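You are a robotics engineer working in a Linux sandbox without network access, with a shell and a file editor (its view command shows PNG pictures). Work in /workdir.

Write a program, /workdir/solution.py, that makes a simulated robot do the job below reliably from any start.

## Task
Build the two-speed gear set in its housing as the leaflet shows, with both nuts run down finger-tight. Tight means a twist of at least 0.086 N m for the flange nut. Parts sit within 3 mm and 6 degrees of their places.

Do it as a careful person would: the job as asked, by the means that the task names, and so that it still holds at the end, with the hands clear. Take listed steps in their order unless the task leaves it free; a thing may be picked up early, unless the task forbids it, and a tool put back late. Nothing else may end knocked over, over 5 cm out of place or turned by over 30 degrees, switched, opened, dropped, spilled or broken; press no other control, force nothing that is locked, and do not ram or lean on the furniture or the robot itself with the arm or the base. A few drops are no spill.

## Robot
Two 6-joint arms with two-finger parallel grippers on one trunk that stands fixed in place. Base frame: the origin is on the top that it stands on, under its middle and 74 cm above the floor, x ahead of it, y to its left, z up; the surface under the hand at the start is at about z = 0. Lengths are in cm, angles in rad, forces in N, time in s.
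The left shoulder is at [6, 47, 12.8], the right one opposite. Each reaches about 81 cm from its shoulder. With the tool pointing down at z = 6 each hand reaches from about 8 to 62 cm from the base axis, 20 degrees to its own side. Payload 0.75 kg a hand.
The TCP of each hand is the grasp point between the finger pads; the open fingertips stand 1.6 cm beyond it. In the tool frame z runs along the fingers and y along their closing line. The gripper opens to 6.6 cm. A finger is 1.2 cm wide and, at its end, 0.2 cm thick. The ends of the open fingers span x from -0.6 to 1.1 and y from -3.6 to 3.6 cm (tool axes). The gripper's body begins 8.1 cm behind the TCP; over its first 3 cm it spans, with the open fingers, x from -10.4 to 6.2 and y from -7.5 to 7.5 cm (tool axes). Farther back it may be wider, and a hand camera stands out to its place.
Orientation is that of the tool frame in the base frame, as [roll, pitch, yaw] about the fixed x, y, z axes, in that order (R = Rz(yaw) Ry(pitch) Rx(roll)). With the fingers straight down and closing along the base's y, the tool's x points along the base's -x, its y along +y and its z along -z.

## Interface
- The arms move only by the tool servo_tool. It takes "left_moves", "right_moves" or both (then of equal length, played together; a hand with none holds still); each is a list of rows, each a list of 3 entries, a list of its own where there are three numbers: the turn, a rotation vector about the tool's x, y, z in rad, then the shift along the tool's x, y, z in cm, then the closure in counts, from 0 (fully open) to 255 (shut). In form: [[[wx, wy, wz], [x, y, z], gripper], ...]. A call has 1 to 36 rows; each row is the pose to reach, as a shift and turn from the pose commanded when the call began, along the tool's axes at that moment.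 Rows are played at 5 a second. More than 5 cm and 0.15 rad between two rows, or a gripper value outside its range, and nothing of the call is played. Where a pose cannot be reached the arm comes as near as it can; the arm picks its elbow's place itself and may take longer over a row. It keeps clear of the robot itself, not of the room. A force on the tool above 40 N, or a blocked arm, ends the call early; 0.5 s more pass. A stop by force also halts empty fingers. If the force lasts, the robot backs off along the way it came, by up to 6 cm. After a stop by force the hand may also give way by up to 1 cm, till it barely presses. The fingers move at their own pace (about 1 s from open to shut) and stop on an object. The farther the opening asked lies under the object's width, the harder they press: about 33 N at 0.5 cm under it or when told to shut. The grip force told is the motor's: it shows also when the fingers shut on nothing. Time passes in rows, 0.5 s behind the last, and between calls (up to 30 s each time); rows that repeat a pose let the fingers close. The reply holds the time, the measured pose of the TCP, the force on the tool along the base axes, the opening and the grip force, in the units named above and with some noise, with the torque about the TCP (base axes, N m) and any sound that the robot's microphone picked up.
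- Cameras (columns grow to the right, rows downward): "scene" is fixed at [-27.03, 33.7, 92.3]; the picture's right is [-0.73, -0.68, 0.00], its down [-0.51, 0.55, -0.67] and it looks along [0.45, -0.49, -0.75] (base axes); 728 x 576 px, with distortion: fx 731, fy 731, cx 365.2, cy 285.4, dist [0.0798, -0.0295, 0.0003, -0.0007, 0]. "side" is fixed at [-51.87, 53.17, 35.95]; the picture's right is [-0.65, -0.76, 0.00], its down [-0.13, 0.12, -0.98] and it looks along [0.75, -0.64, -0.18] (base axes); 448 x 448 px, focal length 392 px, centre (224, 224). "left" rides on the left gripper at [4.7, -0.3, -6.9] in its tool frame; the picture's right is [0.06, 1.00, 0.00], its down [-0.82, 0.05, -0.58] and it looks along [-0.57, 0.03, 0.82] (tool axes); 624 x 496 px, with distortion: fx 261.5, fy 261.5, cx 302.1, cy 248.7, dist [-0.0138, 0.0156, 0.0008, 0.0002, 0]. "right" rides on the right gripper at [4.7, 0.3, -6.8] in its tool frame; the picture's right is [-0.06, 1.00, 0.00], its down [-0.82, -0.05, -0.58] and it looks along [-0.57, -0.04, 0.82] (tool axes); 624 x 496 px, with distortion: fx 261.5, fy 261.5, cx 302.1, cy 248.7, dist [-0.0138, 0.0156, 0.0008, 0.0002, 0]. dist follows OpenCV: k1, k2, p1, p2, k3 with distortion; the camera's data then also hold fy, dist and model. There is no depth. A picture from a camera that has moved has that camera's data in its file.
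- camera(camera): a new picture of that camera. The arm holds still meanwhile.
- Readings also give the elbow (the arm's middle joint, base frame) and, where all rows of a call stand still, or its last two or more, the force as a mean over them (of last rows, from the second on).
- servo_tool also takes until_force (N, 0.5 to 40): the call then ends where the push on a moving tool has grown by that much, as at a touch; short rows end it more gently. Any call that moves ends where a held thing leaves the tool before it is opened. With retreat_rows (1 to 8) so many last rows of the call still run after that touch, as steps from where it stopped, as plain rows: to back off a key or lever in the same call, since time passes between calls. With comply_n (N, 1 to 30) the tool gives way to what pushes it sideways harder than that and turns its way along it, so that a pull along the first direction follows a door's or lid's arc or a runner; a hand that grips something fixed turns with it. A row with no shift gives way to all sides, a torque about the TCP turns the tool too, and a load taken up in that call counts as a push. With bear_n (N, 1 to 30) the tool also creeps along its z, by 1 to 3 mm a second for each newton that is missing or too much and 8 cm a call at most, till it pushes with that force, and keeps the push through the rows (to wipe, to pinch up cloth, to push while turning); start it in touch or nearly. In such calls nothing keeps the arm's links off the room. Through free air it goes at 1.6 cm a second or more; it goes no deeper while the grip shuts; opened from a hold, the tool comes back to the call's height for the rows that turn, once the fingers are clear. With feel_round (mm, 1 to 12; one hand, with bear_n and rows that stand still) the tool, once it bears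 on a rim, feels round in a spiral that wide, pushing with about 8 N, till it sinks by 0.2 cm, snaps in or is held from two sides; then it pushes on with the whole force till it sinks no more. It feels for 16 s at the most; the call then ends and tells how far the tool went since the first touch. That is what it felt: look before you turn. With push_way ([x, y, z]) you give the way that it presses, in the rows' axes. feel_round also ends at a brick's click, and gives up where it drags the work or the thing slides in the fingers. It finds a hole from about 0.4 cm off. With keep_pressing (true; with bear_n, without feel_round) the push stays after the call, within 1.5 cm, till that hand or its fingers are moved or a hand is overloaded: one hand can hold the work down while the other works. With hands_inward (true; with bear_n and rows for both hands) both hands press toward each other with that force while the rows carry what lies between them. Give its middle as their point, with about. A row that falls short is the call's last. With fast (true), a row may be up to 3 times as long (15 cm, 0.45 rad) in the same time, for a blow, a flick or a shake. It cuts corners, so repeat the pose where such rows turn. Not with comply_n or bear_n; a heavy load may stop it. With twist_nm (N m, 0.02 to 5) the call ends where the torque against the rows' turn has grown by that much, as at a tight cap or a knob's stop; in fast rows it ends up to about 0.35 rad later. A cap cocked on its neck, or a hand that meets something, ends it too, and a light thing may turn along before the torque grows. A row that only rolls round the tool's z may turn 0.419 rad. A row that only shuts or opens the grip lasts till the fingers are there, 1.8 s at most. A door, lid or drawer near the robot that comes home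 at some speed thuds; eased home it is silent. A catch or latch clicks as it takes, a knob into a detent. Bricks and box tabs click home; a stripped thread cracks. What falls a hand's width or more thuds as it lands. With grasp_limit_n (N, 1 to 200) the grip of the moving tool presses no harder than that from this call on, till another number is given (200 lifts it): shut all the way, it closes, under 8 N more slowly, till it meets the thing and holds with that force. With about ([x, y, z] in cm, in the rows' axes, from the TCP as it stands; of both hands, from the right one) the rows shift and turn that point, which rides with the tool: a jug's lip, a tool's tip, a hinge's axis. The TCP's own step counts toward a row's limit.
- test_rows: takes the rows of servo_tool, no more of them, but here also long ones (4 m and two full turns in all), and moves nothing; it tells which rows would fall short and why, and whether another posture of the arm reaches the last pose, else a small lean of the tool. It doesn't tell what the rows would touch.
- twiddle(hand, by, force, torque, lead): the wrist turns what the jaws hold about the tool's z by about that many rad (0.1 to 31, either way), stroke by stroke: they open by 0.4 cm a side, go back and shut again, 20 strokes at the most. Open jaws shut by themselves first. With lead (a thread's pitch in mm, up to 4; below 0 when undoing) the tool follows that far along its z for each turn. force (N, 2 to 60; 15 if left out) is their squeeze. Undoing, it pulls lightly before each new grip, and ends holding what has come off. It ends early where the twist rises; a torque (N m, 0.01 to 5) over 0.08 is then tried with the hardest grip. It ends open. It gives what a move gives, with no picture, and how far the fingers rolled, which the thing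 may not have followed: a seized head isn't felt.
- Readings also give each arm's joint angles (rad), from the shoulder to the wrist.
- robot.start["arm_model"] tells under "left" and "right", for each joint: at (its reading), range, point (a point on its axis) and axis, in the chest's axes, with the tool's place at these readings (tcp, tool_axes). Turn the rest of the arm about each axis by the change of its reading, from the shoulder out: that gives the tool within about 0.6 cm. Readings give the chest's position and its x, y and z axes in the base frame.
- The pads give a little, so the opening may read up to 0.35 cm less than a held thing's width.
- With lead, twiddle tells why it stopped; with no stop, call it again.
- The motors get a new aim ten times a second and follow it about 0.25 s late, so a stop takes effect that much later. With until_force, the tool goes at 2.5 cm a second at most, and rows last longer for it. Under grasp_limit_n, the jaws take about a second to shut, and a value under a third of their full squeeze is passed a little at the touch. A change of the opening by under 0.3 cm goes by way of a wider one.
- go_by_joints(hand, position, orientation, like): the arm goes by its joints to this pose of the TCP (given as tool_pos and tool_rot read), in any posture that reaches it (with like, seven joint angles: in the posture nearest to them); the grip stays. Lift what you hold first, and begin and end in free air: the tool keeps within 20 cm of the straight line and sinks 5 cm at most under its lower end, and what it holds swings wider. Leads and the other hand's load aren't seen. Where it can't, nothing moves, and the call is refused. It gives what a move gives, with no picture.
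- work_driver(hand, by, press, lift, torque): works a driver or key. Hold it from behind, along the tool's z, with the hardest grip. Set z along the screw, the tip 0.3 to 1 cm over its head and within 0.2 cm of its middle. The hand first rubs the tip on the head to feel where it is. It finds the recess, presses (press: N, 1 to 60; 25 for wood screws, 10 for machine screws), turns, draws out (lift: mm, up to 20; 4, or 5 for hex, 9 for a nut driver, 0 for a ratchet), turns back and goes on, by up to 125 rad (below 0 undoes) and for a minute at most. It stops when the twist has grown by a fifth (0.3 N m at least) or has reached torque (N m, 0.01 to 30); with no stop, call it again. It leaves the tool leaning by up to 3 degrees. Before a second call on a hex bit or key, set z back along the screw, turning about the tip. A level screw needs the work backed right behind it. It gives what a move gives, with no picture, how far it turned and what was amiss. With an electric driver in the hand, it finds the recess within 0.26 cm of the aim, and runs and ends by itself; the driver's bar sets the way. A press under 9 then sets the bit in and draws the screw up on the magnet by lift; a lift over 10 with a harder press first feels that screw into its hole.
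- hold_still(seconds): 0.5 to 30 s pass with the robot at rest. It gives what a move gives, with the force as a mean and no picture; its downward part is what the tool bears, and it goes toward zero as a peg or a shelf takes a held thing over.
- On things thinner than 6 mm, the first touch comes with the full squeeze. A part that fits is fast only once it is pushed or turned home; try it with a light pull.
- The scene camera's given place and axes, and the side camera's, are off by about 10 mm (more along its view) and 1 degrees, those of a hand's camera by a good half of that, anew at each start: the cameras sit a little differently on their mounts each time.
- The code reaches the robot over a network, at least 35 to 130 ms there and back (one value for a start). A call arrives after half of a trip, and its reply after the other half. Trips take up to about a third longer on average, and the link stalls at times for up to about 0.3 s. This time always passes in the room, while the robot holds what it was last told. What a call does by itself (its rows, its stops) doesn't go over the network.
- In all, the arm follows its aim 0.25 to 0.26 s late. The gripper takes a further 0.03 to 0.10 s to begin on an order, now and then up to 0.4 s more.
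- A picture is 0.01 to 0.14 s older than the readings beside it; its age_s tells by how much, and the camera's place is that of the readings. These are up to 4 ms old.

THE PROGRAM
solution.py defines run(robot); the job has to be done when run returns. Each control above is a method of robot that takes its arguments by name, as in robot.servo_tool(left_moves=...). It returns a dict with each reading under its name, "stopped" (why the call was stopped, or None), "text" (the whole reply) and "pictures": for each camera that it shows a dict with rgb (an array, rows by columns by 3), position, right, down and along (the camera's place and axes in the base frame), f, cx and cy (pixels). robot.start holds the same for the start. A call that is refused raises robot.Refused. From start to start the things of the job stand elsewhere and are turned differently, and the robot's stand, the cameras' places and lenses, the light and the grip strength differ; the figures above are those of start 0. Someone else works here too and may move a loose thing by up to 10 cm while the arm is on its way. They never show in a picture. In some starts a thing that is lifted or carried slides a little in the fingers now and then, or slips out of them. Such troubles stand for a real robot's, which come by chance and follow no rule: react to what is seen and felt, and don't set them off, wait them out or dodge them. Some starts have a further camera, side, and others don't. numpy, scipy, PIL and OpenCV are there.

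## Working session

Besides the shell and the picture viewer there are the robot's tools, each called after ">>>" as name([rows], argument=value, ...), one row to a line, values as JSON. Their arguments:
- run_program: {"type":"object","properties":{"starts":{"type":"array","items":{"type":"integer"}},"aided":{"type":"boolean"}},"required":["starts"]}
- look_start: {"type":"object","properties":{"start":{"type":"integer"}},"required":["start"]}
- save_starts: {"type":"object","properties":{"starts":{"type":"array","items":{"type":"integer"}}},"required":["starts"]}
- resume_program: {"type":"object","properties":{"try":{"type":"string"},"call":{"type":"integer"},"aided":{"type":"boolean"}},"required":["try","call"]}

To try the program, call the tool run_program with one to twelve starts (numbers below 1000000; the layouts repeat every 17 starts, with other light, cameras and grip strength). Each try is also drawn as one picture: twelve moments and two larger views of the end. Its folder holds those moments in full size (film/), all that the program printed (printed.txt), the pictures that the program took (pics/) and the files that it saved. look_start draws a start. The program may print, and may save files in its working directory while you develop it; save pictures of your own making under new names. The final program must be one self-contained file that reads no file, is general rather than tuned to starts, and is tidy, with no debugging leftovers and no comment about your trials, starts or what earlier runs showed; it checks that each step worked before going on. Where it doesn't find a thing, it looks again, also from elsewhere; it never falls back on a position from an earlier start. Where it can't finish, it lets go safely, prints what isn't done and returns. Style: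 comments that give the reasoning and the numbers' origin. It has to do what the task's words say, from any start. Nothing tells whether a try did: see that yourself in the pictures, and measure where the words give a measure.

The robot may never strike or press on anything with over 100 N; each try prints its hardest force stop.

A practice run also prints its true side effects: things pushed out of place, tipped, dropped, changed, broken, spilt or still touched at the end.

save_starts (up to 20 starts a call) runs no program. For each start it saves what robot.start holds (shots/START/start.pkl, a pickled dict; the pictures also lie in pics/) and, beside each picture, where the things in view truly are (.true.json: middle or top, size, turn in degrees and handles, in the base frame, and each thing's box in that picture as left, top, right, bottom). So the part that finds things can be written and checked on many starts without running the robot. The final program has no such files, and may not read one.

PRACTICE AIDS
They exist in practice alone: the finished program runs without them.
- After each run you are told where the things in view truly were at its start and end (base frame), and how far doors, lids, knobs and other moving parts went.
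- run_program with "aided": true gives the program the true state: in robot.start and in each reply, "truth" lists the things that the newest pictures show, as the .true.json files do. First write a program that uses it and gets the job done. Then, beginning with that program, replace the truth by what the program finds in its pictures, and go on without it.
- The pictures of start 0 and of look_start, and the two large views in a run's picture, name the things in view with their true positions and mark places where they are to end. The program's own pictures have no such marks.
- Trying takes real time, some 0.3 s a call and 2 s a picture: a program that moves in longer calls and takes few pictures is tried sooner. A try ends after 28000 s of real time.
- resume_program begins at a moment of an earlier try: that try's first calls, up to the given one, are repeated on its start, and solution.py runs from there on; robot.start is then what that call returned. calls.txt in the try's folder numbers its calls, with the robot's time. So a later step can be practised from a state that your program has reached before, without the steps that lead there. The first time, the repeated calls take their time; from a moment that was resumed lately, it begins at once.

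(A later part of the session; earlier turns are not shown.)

View /workdir/v/a.png

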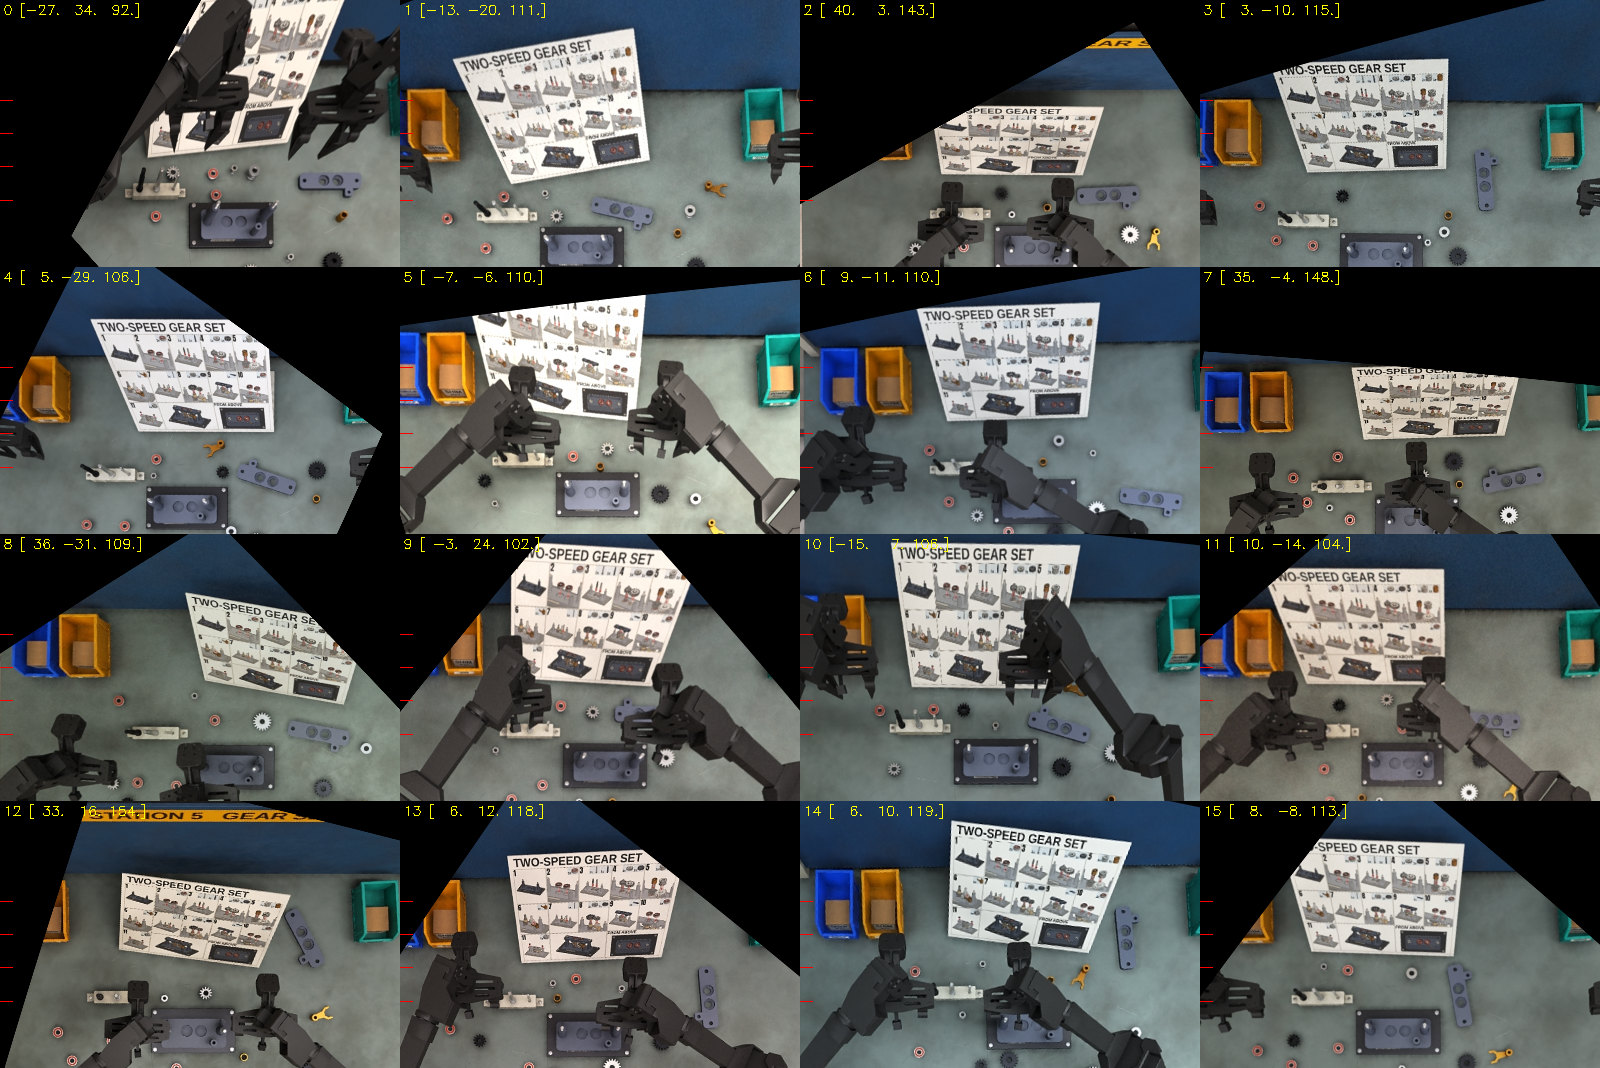

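```bash
cd /workdir && wc -l src/*.py && cat src/a_geom.py src/b_shape.py src/c_parts.py
```

```text
   91 src/a_geom.py
  137 src/b_shape.py
  256 src/c_parts.py
  232 src/d_view.py
  287 src/e_arm.py
  406 src/f_bench.py
  517 src/g_job.py
 1926 total
import itertools
from collections import namedtuple

import cv2
import numpy as np
from scipy.optimize import least_squares
from scipy.spatial.transform import Rotation

# ---------------------------------------------------------------------------
# Poses: 4 x 4 matrices (or stacks of them), in cm and rad
# ---------------------------------------------------------------------------

norm, inv, PI = np.linalg.norm, np.linalg.inv, np.pi
X, Y, Z = range(3)
UP = np.array([0.0, 0.0, 1.0])


class Trouble(Exception):
    """A step did not work out; the message says what was seen."""


def shift(x=0.0, y=0.0, z=0.0):
    m = np.eye(4)
    m[:3, 3] = x, y, z
    return m


def about(axis, angle):
    i, j = (axis + 1) % 3, (axis + 2) % 3
    m = np.zeros(np.shape(angle) + (4, 4)) + np.eye(4)
    m[..., i, i] = m[..., j, j] = np.cos(angle)
    m[..., j, i], m[..., i, j] = np.sin(angle), -np.sin(angle)
    return m


def turn(vector):
    m = np.eye(4)
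    m[:3, :3] = cv2.Rodrigues(np.array(vector, float))[0]
    return m


def step(six):
    """The move [shift, rotation vector] as a pose."""
    return shift(*six[:3]) @ turn(six[3:])


def between(a, b):
    """The move, in a's axes, that takes pose a to pose b."""
    m = inv(a) @ b
    turns = Rotation.from_matrix(m[..., :3, :3].reshape(-1, 3, 3)).as_rotvec()
    return np.concatenate([m[..., :3, 3], turns.reshape(m.shape[:-2] + (3,))], -1)


def restate(pose):
    """The matrix that rewrites a small move of the outer frame in the axes of pose."""
    back = pose[:3, :3].T
    return np.block([[back, back @ np.cross(np.eye(3), pose[:3, 3]).T], [np.zeros((3, 3)), back]])


def carry(pose, points):
    turned = np.asarray(points, float) @ np.swapaxes(pose[..., :3, :3], -1, -2)
    return turned + (pose[:3, 3] if pose.ndim == 2 else pose[..., None, :3, 3])


def yaw_of(pose):
    return np.arctan2(pose[1, 0] - pose[0, 1], pose[0, 0] + pose[1, 1])


def tilt_of(pose):
    return np.arccos(np.clip(pose[2, 2], -1, 1))


def apart(a, b):
    """Distance between two poses as seen from above."""
    return norm(a[:2, 3] - b[:2, 3])


def wrap(angle, period=2 * PI):
    return (angle + period / 2) % period - period / 2


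def unit(v):
    return v / np.maximum(norm(v, axis=-1, keepdims=True), 1e-9)


def doubt(side, height, tilt, yaw, pivot=0.0):
    """Covariance of a pose from standard deviations; it tilts about the height pivot."""
    to_foot = restate(shift(z=-pivot))
    return to_foot @ np.diag(np.square([side, side, height, tilt, tilt, yaw])) @ to_foot.T


# ---------------------------------------------------------------------------
# Shapes: every part is a stack of flat outlines drawn out along its z
# ---------------------------------------------------------------------------

def circle(radius, x=0.0, y=0.0, corners=48):
    a = (np.arange(corners) + 0.5) * 2 * PI / corners
    return np.c_[x + radius * np.cos(a), y + radius * np.sin(a)]


def hexagon(flats, x=0.0, y=0.0):
    """A flat faces along x."""
    return circle(flats / np.sqrt(3), x, y, 6)


def box(x0, x1, y0, y1, radius=0.01):
    a = np.linspace(0, PI / 2, 7)
    middles = [(x1 - radius, y1 - radius), (x0 + radius, y1 - radius),
               (x0 + radius, y0 + radius), (x1 - radius, y0 + radius)]
    return np.vstack([m + radius * np.c_[np.cos(a + k * PI / 2), np.sin(a + k * PI / 2)]
                      for k, m in enumerate(middles)])


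def along(outline, count):
    """Evenly spread points of a closed outline, and its directions there."""
    sides = np.roll(outline, -1, 0) - outline
    ends = np.r_[0, np.cumsum(norm(sides, axis=1))]
    at = (np.arange(count) + 0.5) * ends[-1] / count
    i = np.searchsorted(ends, at) - 1
    return outline[i] + unit(sides[i]) * (at - ends[i])[:, None], unit(sides[i])


class Slab:
    """An outline with holes, between two heights."""
    CELL = 0.025

    def __init__(self, outline, z0, z1, holes=()):
        self.corners = np.vstack([np.insert(outline, 2, z, 1) for z in (z0, z1)])
        self.low, self.high = np.r_[outline.min(0), z0], np.r_[outline.max(0), z1]
        size = (self.high - self.low)[:2]
        self.filled = np.zeros((size[::-1] / self.CELL).astype(int) + 2, np.uint8)
        for line, value in [(outline, 1)] + [(hole, 0) for hole in holes]:
            cells = np.rint((line - self.low[:2]) / self.CELL).astype(np.int32)
            cv2.fillPoly(self.filled, [cells], value)
        rows, columns = np.nonzero(cv2.erode(self.filled, np.ones((7, 7), np.uint8), borderValue=0))
        heights = np.random.default_rng(0).uniform(z0, z1, len(rows))
        self.inside = np.c_[self.low[:2] + self.CELL * np.c_[columns, rows], heights][::len(rows) // 30]
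        # As an obstacle it is a box, its corners rounded to give the area of its hull.
        hull = cv2.contourArea(cv2.convexHull(outline.astype(np.float32)))
        self.corner = min(np.sqrt(max(size.prod() - hull, 0) / (4 - PI)), size.min() / 2)

    def blocks(self, points, eye):
        ray = eye - points
        ray[ray == 0] = 1e-9
        a, b = (self.low - points) / ray, (self.high - points) / ray
        # The first millimetre of a ray is left out, or edges would hide themselves.
        enter = np.maximum(np.minimum(a, b).max(1), 0.1 / norm(ray, axis=1))
        leave = np.minimum(np.maximum(a, b).min(1), 1)
        hit = enter < leave
        if hit.any():
            t = np.linspace(enter[hit], leave[hit], 12)[..., None]
            cells = np.rint((points[hit] + t * ray[hit] - self.low) / self.CELL).astype(int)
            hit[hit] = self.filled[cells[..., 1], cells[..., 0]].any(0)
        return hit

    def distance(self, points):
        """Everything under the slab counts as solid too."""
        out = np.maximum(self.low - points, points - self.high)[..., :2] + self.corner
        side = norm(np.maximum(out, 0), axis=-1) + np.minimum(out.max(-1), 0) - self.corner
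        return np.maximum(side, points[..., 2] - self.high[2])


# Which half of a level edge shows well. Those of the underside show from below only.
NEAR, FAR, ROUND, UNDER = 1, -1, 0, 2


class Shape:
    """Slabs, and those edges of them that show in a picture. The origin is at the foot.

    face: the height at which most edges lie; fold: how often it repeats in a turn (0: round).
    """

    def __init__(self, face=0.0, fold=1):
        self.face, self.fold = face, fold
        self.slabs, self.walls = [], []
        self.points, self.ways, self.sides = np.zeros((0, 3)), np.zeros((0, 3)), np.zeros(0)
        self.corners = np.zeros((0, 3))
        self.radius = self.height = 0.0

    def slab(self, outline, z0, z1, *holes):
        self.slabs.append(Slab(outline, z0, z1, holes))
        self.corners = np.vstack([self.corners, self.slabs[-1].corners])
        self.radius = max(self.radius, norm(outline, axis=1).max())
        self.height = max(self.height, z1)

    def edge(self, points, ways, side=ROUND):
        self.points = np.vstack([self.points, points])
        self.ways = np.vstack([self.ways, np.broadcast_to(ways, points.shape)])
        self.sides = np.r_[self.sides, np.full(len(points), side)]

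    def line(self, a, b, count):
        self.edge(np.linspace(a, b, count + 4)[2:-2], unit(np.subtract(b, a)))

    def rim(self, outline, z, count, side=ROUND, keep=None):
        """A level edge with the material on its left; side tells which half shows well."""
        points, ways = along(outline, count)
        kept = keep(*points.T) if keep else slice(None)
        self.edge(np.insert(points[kept], 2, z, 1), np.insert(ways[kept], 2, 0, 1), side)

    def wall(self, outline, z0, z1, count):
        """A convex upright wall: its two outermost lines depend on the viewer."""
        self.walls.append((outline, np.linspace(z0, z1, count + 2)[1:-1]))

    def edges(self, eye):
        """Points and directions of the edges that show from eye."""
        outs = np.cross(self.ways, UP)
        facing = np.where(self.sides == UNDER, eye[2] < self.points[:, 2],
                          ((eye - self.points) * outs).sum(1) * self.sides >= 0)
        points, ways, outs = [self.points[facing]], [self.ways[facing]], [outs[facing]]
        for outline, heights in self.walls:
            rays = (outline - eye[:2]) @ [1, 1j]
            bearing = np.angle(rays * rays.mean().conjugate())
            for i in (bearing.argmin(), bearing.argmax()) if np.ptp(bearing) < 2 else ():
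                repeat = np.ones((len(heights), 1))
                points.append(np.c_[repeat * outline[i], heights])
                ways.append(repeat * UP)
                outs.append(repeat * np.r_[unit(outline[i] - outline.mean(0)), 0])
        points, ways = np.vstack(points), np.vstack(ways)
        shown = ~self.hides(points + 0.05 * np.vstack(outs), eye)
        return points[shown], ways[shown]

    def hides(self, points, eye):
        hidden = np.zeros(len(points), bool)
        for slab in self.slabs:
            hidden |= slab.blocks(points, eye)
        return hidden


# ---------------------------------------------------------------------------
# The parts. All sizes are measured in close pictures of the hand cameras.
# ---------------------------------------------------------------------------

# Axes of the gear set in the housing, whose x runs from the input to the output shaft.
INPUT, OUTPUT, RAIL_AT = (-2.06, 0.0), (2.06, 0.0), (5.48, -3.4)
STUDS = (-7.8, 0.0), (7.8, 0.0)
DECK, BOSS_TOP, PILLAR_TOP, STUD_TOP = 2.4, 5.55, 8.53, 10.48
SHAFT_TOP, PLATE_TOP = 10.2, 9.52


def housing_shape():
    s = Shape(face=0.92)
    base, block = box(-12.5, 12.5, -6.6, 6.6), box(-9.6, 9.6, -4.98, 3.6, 1.19)
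    s.slab(base * 0.995, 0, 0.92)
    s.rim(base, 0.92, 160, FAR)
    s.rim(base, 0.15, 160, NEAR)
    s.slab(block, 0.92, DECK)
    s.rim(block, DECK, 140)
    for at in itertools.product((-11.4, 11.4), (-5.5, 5.5)):
        s.slab(hexagon(1.1, *at), 0.92, 1.42)
        s.rim(hexagon(1.1, *at), 1.42, 12)
    for at in (INPUT, OUTPUT):
        s.rim(circle(1.68, *at), DECK - 0.06, 36)
    for at in STUDS:
        pillar, stud = circle(1.05, *at), circle(0.48, *at)
        s.slab(box(at[0] - 0.3, at[0] + 0.3, 0, 2.6), DECK, 4.4)
        s.slab(circle(1.35, *at), DECK, 4.8)
        s.slab(pillar, DECK, PILLAR_TOP)
        s.rim(pillar, PILLAR_TOP, 24)
        s.wall(pillar, 6.1, PILLAR_TOP, 6)
        s.slab(stud, PILLAR_TOP, STUD_TOP)
        s.rim(stud, PILLAR_TOP, 16, NEAR)
        s.wall(stud, PILLAR_TOP, STUD_TOP, 8)
        s.rim(circle(0.41, *at), STUD_TOP, 16, FAR)
    boss = circle(0.97, *RAIL_AT)
    s.slab(boss, DECK, BOSS_TOP)
    s.rim(boss, BOSS_TOP, 24)
    s.wall(boss, DECK, BOSS_TOP, 6)
    s.rim(circle(0.42, *RAIL_AT), BOSS_TOP - 0.04, 16)
    return s


def rack_shape():
    s = Shape(face=1.8, fold=2)
    block, ears = box(-1.8, 1.8, -6.8, 6.8, 0.3), box(-1.2, 1.2, -9, 9)
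    s.slab(block, 0, 1.8)
    s.rim(block, 1.8, 100)
    s.rim(block, 0.0, 100, NEAR)
    s.slab(ears, 0, 0.3)
    s.rim(ears, 0.3, 120, keep=lambda x, y: abs(y) > 7)
    for y in (-8, 8):
        s.rim(circle(0.45, 0, y), 0.55, 16)
    return s


def bearing_shape():
    s = Shape(face=1.0, fold=0)
    s.slab(circle(1.6), 0, 0.95, circle(0.6))
    s.rim(circle(1.595), 0.85, 48, FAR)
    s.rim(circle(1.565), 0.05, 32, NEAR)
    s.rim(circle(1.332), 1.05, 48)
    s.rim(circle(0.92), 1.05, 36)
    s.rim(circle(0.605)[::-1], 0.95, 24)
    return s


def gear_shape(teeth, root, tip, bore):
    s = Shape(face=1.3, fold=np.gcd(teeth, 6 if len(bore) == 6 else 0))
    flank = np.array([(root, 0.2), ((root + tip) / 2, 0.19), (tip, 0.07)])
    tooth = np.r_[flank * [1, -1], flank[::-1]] @ [1, 1j]
    ring = np.outer(np.exp(2j * PI * np.arange(teeth) / teeth), tooth).ravel()
    outline = np.c_[ring.real, ring.imag]
    s.slab(outline, 0.1, 1.3, bore)
    s.slab(circle(1.1), 0, 1.4, bore)
    for z, side in (1.3, ROUND), (0.1, NEAR):
        s.rim(outline, z, 11 * teeth, side, keep=lambda x, y: np.hypot(x, y) > root + 0.2)
    s.rim(bore[::-1], 1.37, 30)
    return s


def sleeve_shape():
    s = Shape(face=2.0, fold=0)
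    outside, bore = circle(1.093), circle(0.8)
    s.slab(outside, 0, 2, bore)
    s.rim(outside, 1.98, 48)
    s.rim(bore[::-1], 1.98, 36)
    s.rim(outside, 0.05, 48, NEAR)
    s.wall(outside, 0, 2, 12)
    s.rim(outside, 0, 36, UNDER)
    s.rim(bore[::-1], 0, 30, UNDER)
    return s


def collar_shape():
    s = Shape(face=2.0, fold=0)
    for radius, z0, z1 in (1.6, 0, 0.55), (1.2, 0, 2), (1.6, 1.45, 1.95):
        s.slab(circle(radius), z0, z1, circle(0.71))
    s.rim(circle(1.603), 1.95, 60)
    s.rim(circle(0.72)[::-1], 1.92, 36)
    for z in 0.08, 0.52, 1.49:
        s.rim(circle(1.6), z, 24, NEAR)
    for radius, z0, z1 in (1.6, 0, 0.55), (1.2, 0.55, 1.45), (1.6, 1.45, 2):
        s.wall(circle(radius), z0, z1, 3)
    s.rim(circle(1.6), 0, 48, UNDER)
    s.rim(circle(0.72)[::-1], 0, 30, UNDER)
    return s


def nut_shape():
    s = Shape(face=1.0, fold=6)
    s.slab(circle(1.03), 0, 0.2, circle(0.5))
    s.slab(hexagon(1.72), 0, 1, circle(0.5))
    s.rim(hexagon(1.72), 1.0, 48)
    s.rim(circle(0.5)[::-1], 1.0, 30)
    s.rim(circle(1.03), 0.05, 30, NEAR)
    s.wall(hexagon(1.72), 0.2, 1, 4)
    s.rim(circle(1.03), 0, 48, UNDER)
    s.rim(circle(0.5)[::-1], 0, 30, UNDER)
    for corner in hexagon(1.72):
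        s.line([*corner, 0.1], [*corner, 1.1], 6)
    return s


def shaft_shape(body, fold):
    s = Shape(face=8.2, fold=fold)
    journal, shoulder = circle(0.58), circle(0.98)
    for outline, z0, z1 in (journal, 0, 8.1), (shoulder, 1, 1.5), (body, 1.5, 6.3):
        s.slab(outline, z0, z1)
    s.rim(journal, 0.12, 16, NEAR)
    s.rim(shoulder, 1.02, 24, NEAR)
    s.rim(shoulder, 1.5, 40)
    s.rim(body, 1.5, 24, NEAR)
    s.wall(body, 1.5, 6.3, 16)
    s.wall(journal, 6.4, 8.1, 8)
    s.rim(journal, 8.06, 24)
    s.rim(circle(0.44), 8.2, 16)
    for corner in body[:fold]:
        s.line([*corner, 1.5], [*corner, 6.3], 16)
    return s


def rail_shape():
    s = Shape(face=6.8, fold=0)
    s.slab(circle(0.39), 0, 6.72)
    s.wall(circle(0.39), 0.1, 6.7, 26)
    s.rim(circle(0.39), 0.1, 16, NEAR)
    s.rim(circle(0.39), 6.72, 24, FAR)
    s.rim(circle(0.34), 6.75, 20, NEAR)
    return s


def fork_shape():
    """The origin is under the boss, and the prongs point along -x."""
    s = Shape(face=0.6)
    half = np.array([(-0.6, 0.68), (-3.1, 1.02), (-4.01, 1.85), (-5.58, 1.85), (-5.58, 1.5),
                     (-5.13, 1.28), (-4.31, 1.28), (-3.57, 0.55)])
    blade, boss = np.r_[half, half[::-1] * [1, -1]], circle(0.98)
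    s.slab(blade, 0, 0.6)
    s.rim(blade, 0.6, 130, keep=lambda x, y: x < -0.9)
    s.rim(blade, 0.02, 130, NEAR, keep=lambda x, y: x < -0.9)
    s.slab(boss, 0, 2.4, circle(0.43))
    s.rim(boss, 2.38, 36)
    s.rim(boss, 0.02, 36, NEAR, keep=lambda x, y: x > -0.6)
    s.wall(boss, 0.5, 2.4, 8)
    s.rim(circle(0.43)[::-1], 2.33, 20)
    s.rim(blade, 0, 130, UNDER, keep=lambda x, y: x < -0.7)
    s.rim(boss, 0, 36, UNDER, keep=lambda x, y: x > -0.6)
    s.rim(circle(0.43)[::-1], 0, 20, UNDER)
    return s


def plate_shape():
    s = Shape(face=1.0)
    bar, tab = box(-9.17, 9.17, -2.27, 2.27, 1.2), box(4.28, 6.68, -4.6, -1.4, 0.8)
    holes = [circle(0.53, *at) for at in STUDS] + [circle(0.47, *RAIL_AT)]
    pockets = [circle(1.66, *at) for at in (INPUT, OUTPUT)]
    bores = [circle(0.99, *at) for at in (INPUT, OUTPUT)]
    s.slab(bar, 0, 0.5, *holes, *bores)
    s.slab(bar, 0.5, 1, *holes, *pockets)
    s.slab(tab, 0, 1, *holes)
    for z, side in (1.0, FAR), (0.0, NEAR):
        s.rim(bar, z, 150, side, keep=lambda x, y: (y > 0) | (abs(x - 5.48) > 1.3))
        s.rim(tab, z, 40, side, keep=lambda x, y: y < -2.4)
    for hole in holes:
        s.rim(hole[::-1], 0.93, 20)
    for pocket, bore in zip(pockets, bores):
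        s.rim(pocket[::-1], 0.95, 36)
        s.rim(bore[::-1], 0.5, 24)
        s.rim(bore[::-1], 0.0, 24, NEAR)
    return s


def post_shape(*steps):
    s = Shape()
    for radius, height in steps:
        s.slab(circle(radius), 0, height)
    return s


def kind(shape, name, colour, patch, width=0.0, grip_height=0.0, grips=24, first_grip=0.0,
         rests=((Y, 0),)):
    """Add what tells a part from the others, and how it is held.

    patch: points of its face that have its colour. The fingertips take it at grip_height,
    where it is that wide, from one of so many evenly spread headings.
    rests: the ways it can lie on the table, as turns from upright.
    """
    shape.name, shape.colour, shape.patch = name, colour, np.insert(patch, 2, shape.face, 1)
    shape.width, shape.grip_height = width, grip_height
    shape.headings = first_grip + np.arange(grips) * 2 * PI / grips
    shape.rests = []
    for axis, angle in rests:
        corners = carry(about(axis, angle), shape.corners)
        shape.rests.append(shift(z=-corners[:, 2].min()) @ about(axis, angle))
    return shape


SMALL, LARGE = (12, 1.26, 1.88), (18, 2.08, 2.71)
HOUSING = housing_shape()
RACK = kind(rack_shape(), "shaft rack", "bright", box(-1.4, 1.4, -6.3, 6.3, 1.3))
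BEARING = kind(bearing_shape(), "ball bearing", "red", circle(1.14), 3.2, 0.48)
INPUT_SHAFT = kind(shaft_shape(hexagon(1.28), 6), "input shaft", "dark", circle(0.2), 1.16, 6.5,
                   rests=[(Y, 1.63)])
OUTPUT_SHAFT = kind(shaft_shape(circle(0.685), 0), "output shaft", "bright", circle(0.2), 1.16, 6.5,
                    rests=[(Y, 1.63)])
SMALL_DRIVE = kind(gear_shape(*SMALL, hexagon(1.47)), "small drive gear", "dark",
                   circle(1.05), 3.76, 0.3, 12)
SMALL_DRIVEN = kind(gear_shape(*SMALL, circle(0.72)), "small driven gear", "bright",
                    circle(1.05), 3.76, 0.3, 12)
LARGE_DRIVE = kind(gear_shape(*LARGE, hexagon(1.47)), "large drive gear", "dark",
                   circle(1.6), 5.4, 0.4, 18)
LARGE_DRIVEN = kind(gear_shape(*LARGE, circle(0.72)), "large driven gear", "bright",
                    circle(1.6), 5.4, 0.4, 18)
GEARS = SMALL_DRIVE, SMALL_DRIVEN, LARGE_DRIVE, LARGE_DRIVEN
SLEEVE = kind(sleeve_shape(), "spacer sleeve", "bronze", circle(0.97), 2.2, 0.9,
              rests=[(Y, 0), (Y, PI / 2)])
COLLAR = kind(collar_shape(), "shift collar", "bright", circle(1.15), 3.2, 1.2,
              rests=[(Y, 0), (Y, PI / 2)])
FORK = kind(fork_shape(), "shift fork", "bronze", box(-3.2, -1.5, -0.4, 0.4, 0.3), 1.98, 1.0,
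            rests=[(Y, 0), (X, PI / 2), (X, -PI / 2), (Y, PI + 0.37)])
RAIL = kind(rail_shape(), "shift rail", "bright", circle(0.15), 0.78, 5.6, rests=[(Y, PI / 2)])
PLATE = kind(plate_shape(), "bearing plate", "dark", box(-6, 6, -1.95, 1.95, 1.9), 4.6, 0.3, 2)
NUT = kind(nut_shape(), "flange nut", "bright", circle(0.7), 1.72, 0.38, 12, PI / 6,
           rests=[(Y, 0), (Y, 1.78), (Y, PI)])
# The robot's own camera post and the feet of its arms, with some room to spare.
POST, ARM_FOOT = post_shape((5.5, 8), (4, 90)), post_shape((9.5, 17))


class Thing:
    """rack: the rack that it stands in; stray: it need not stand level on bare table."""

    def __init__(self, shape, pose, rack=None, stray=False):
        self.shape, self.pose, self.rack, self.stray = shape, pose, rack, stray
```

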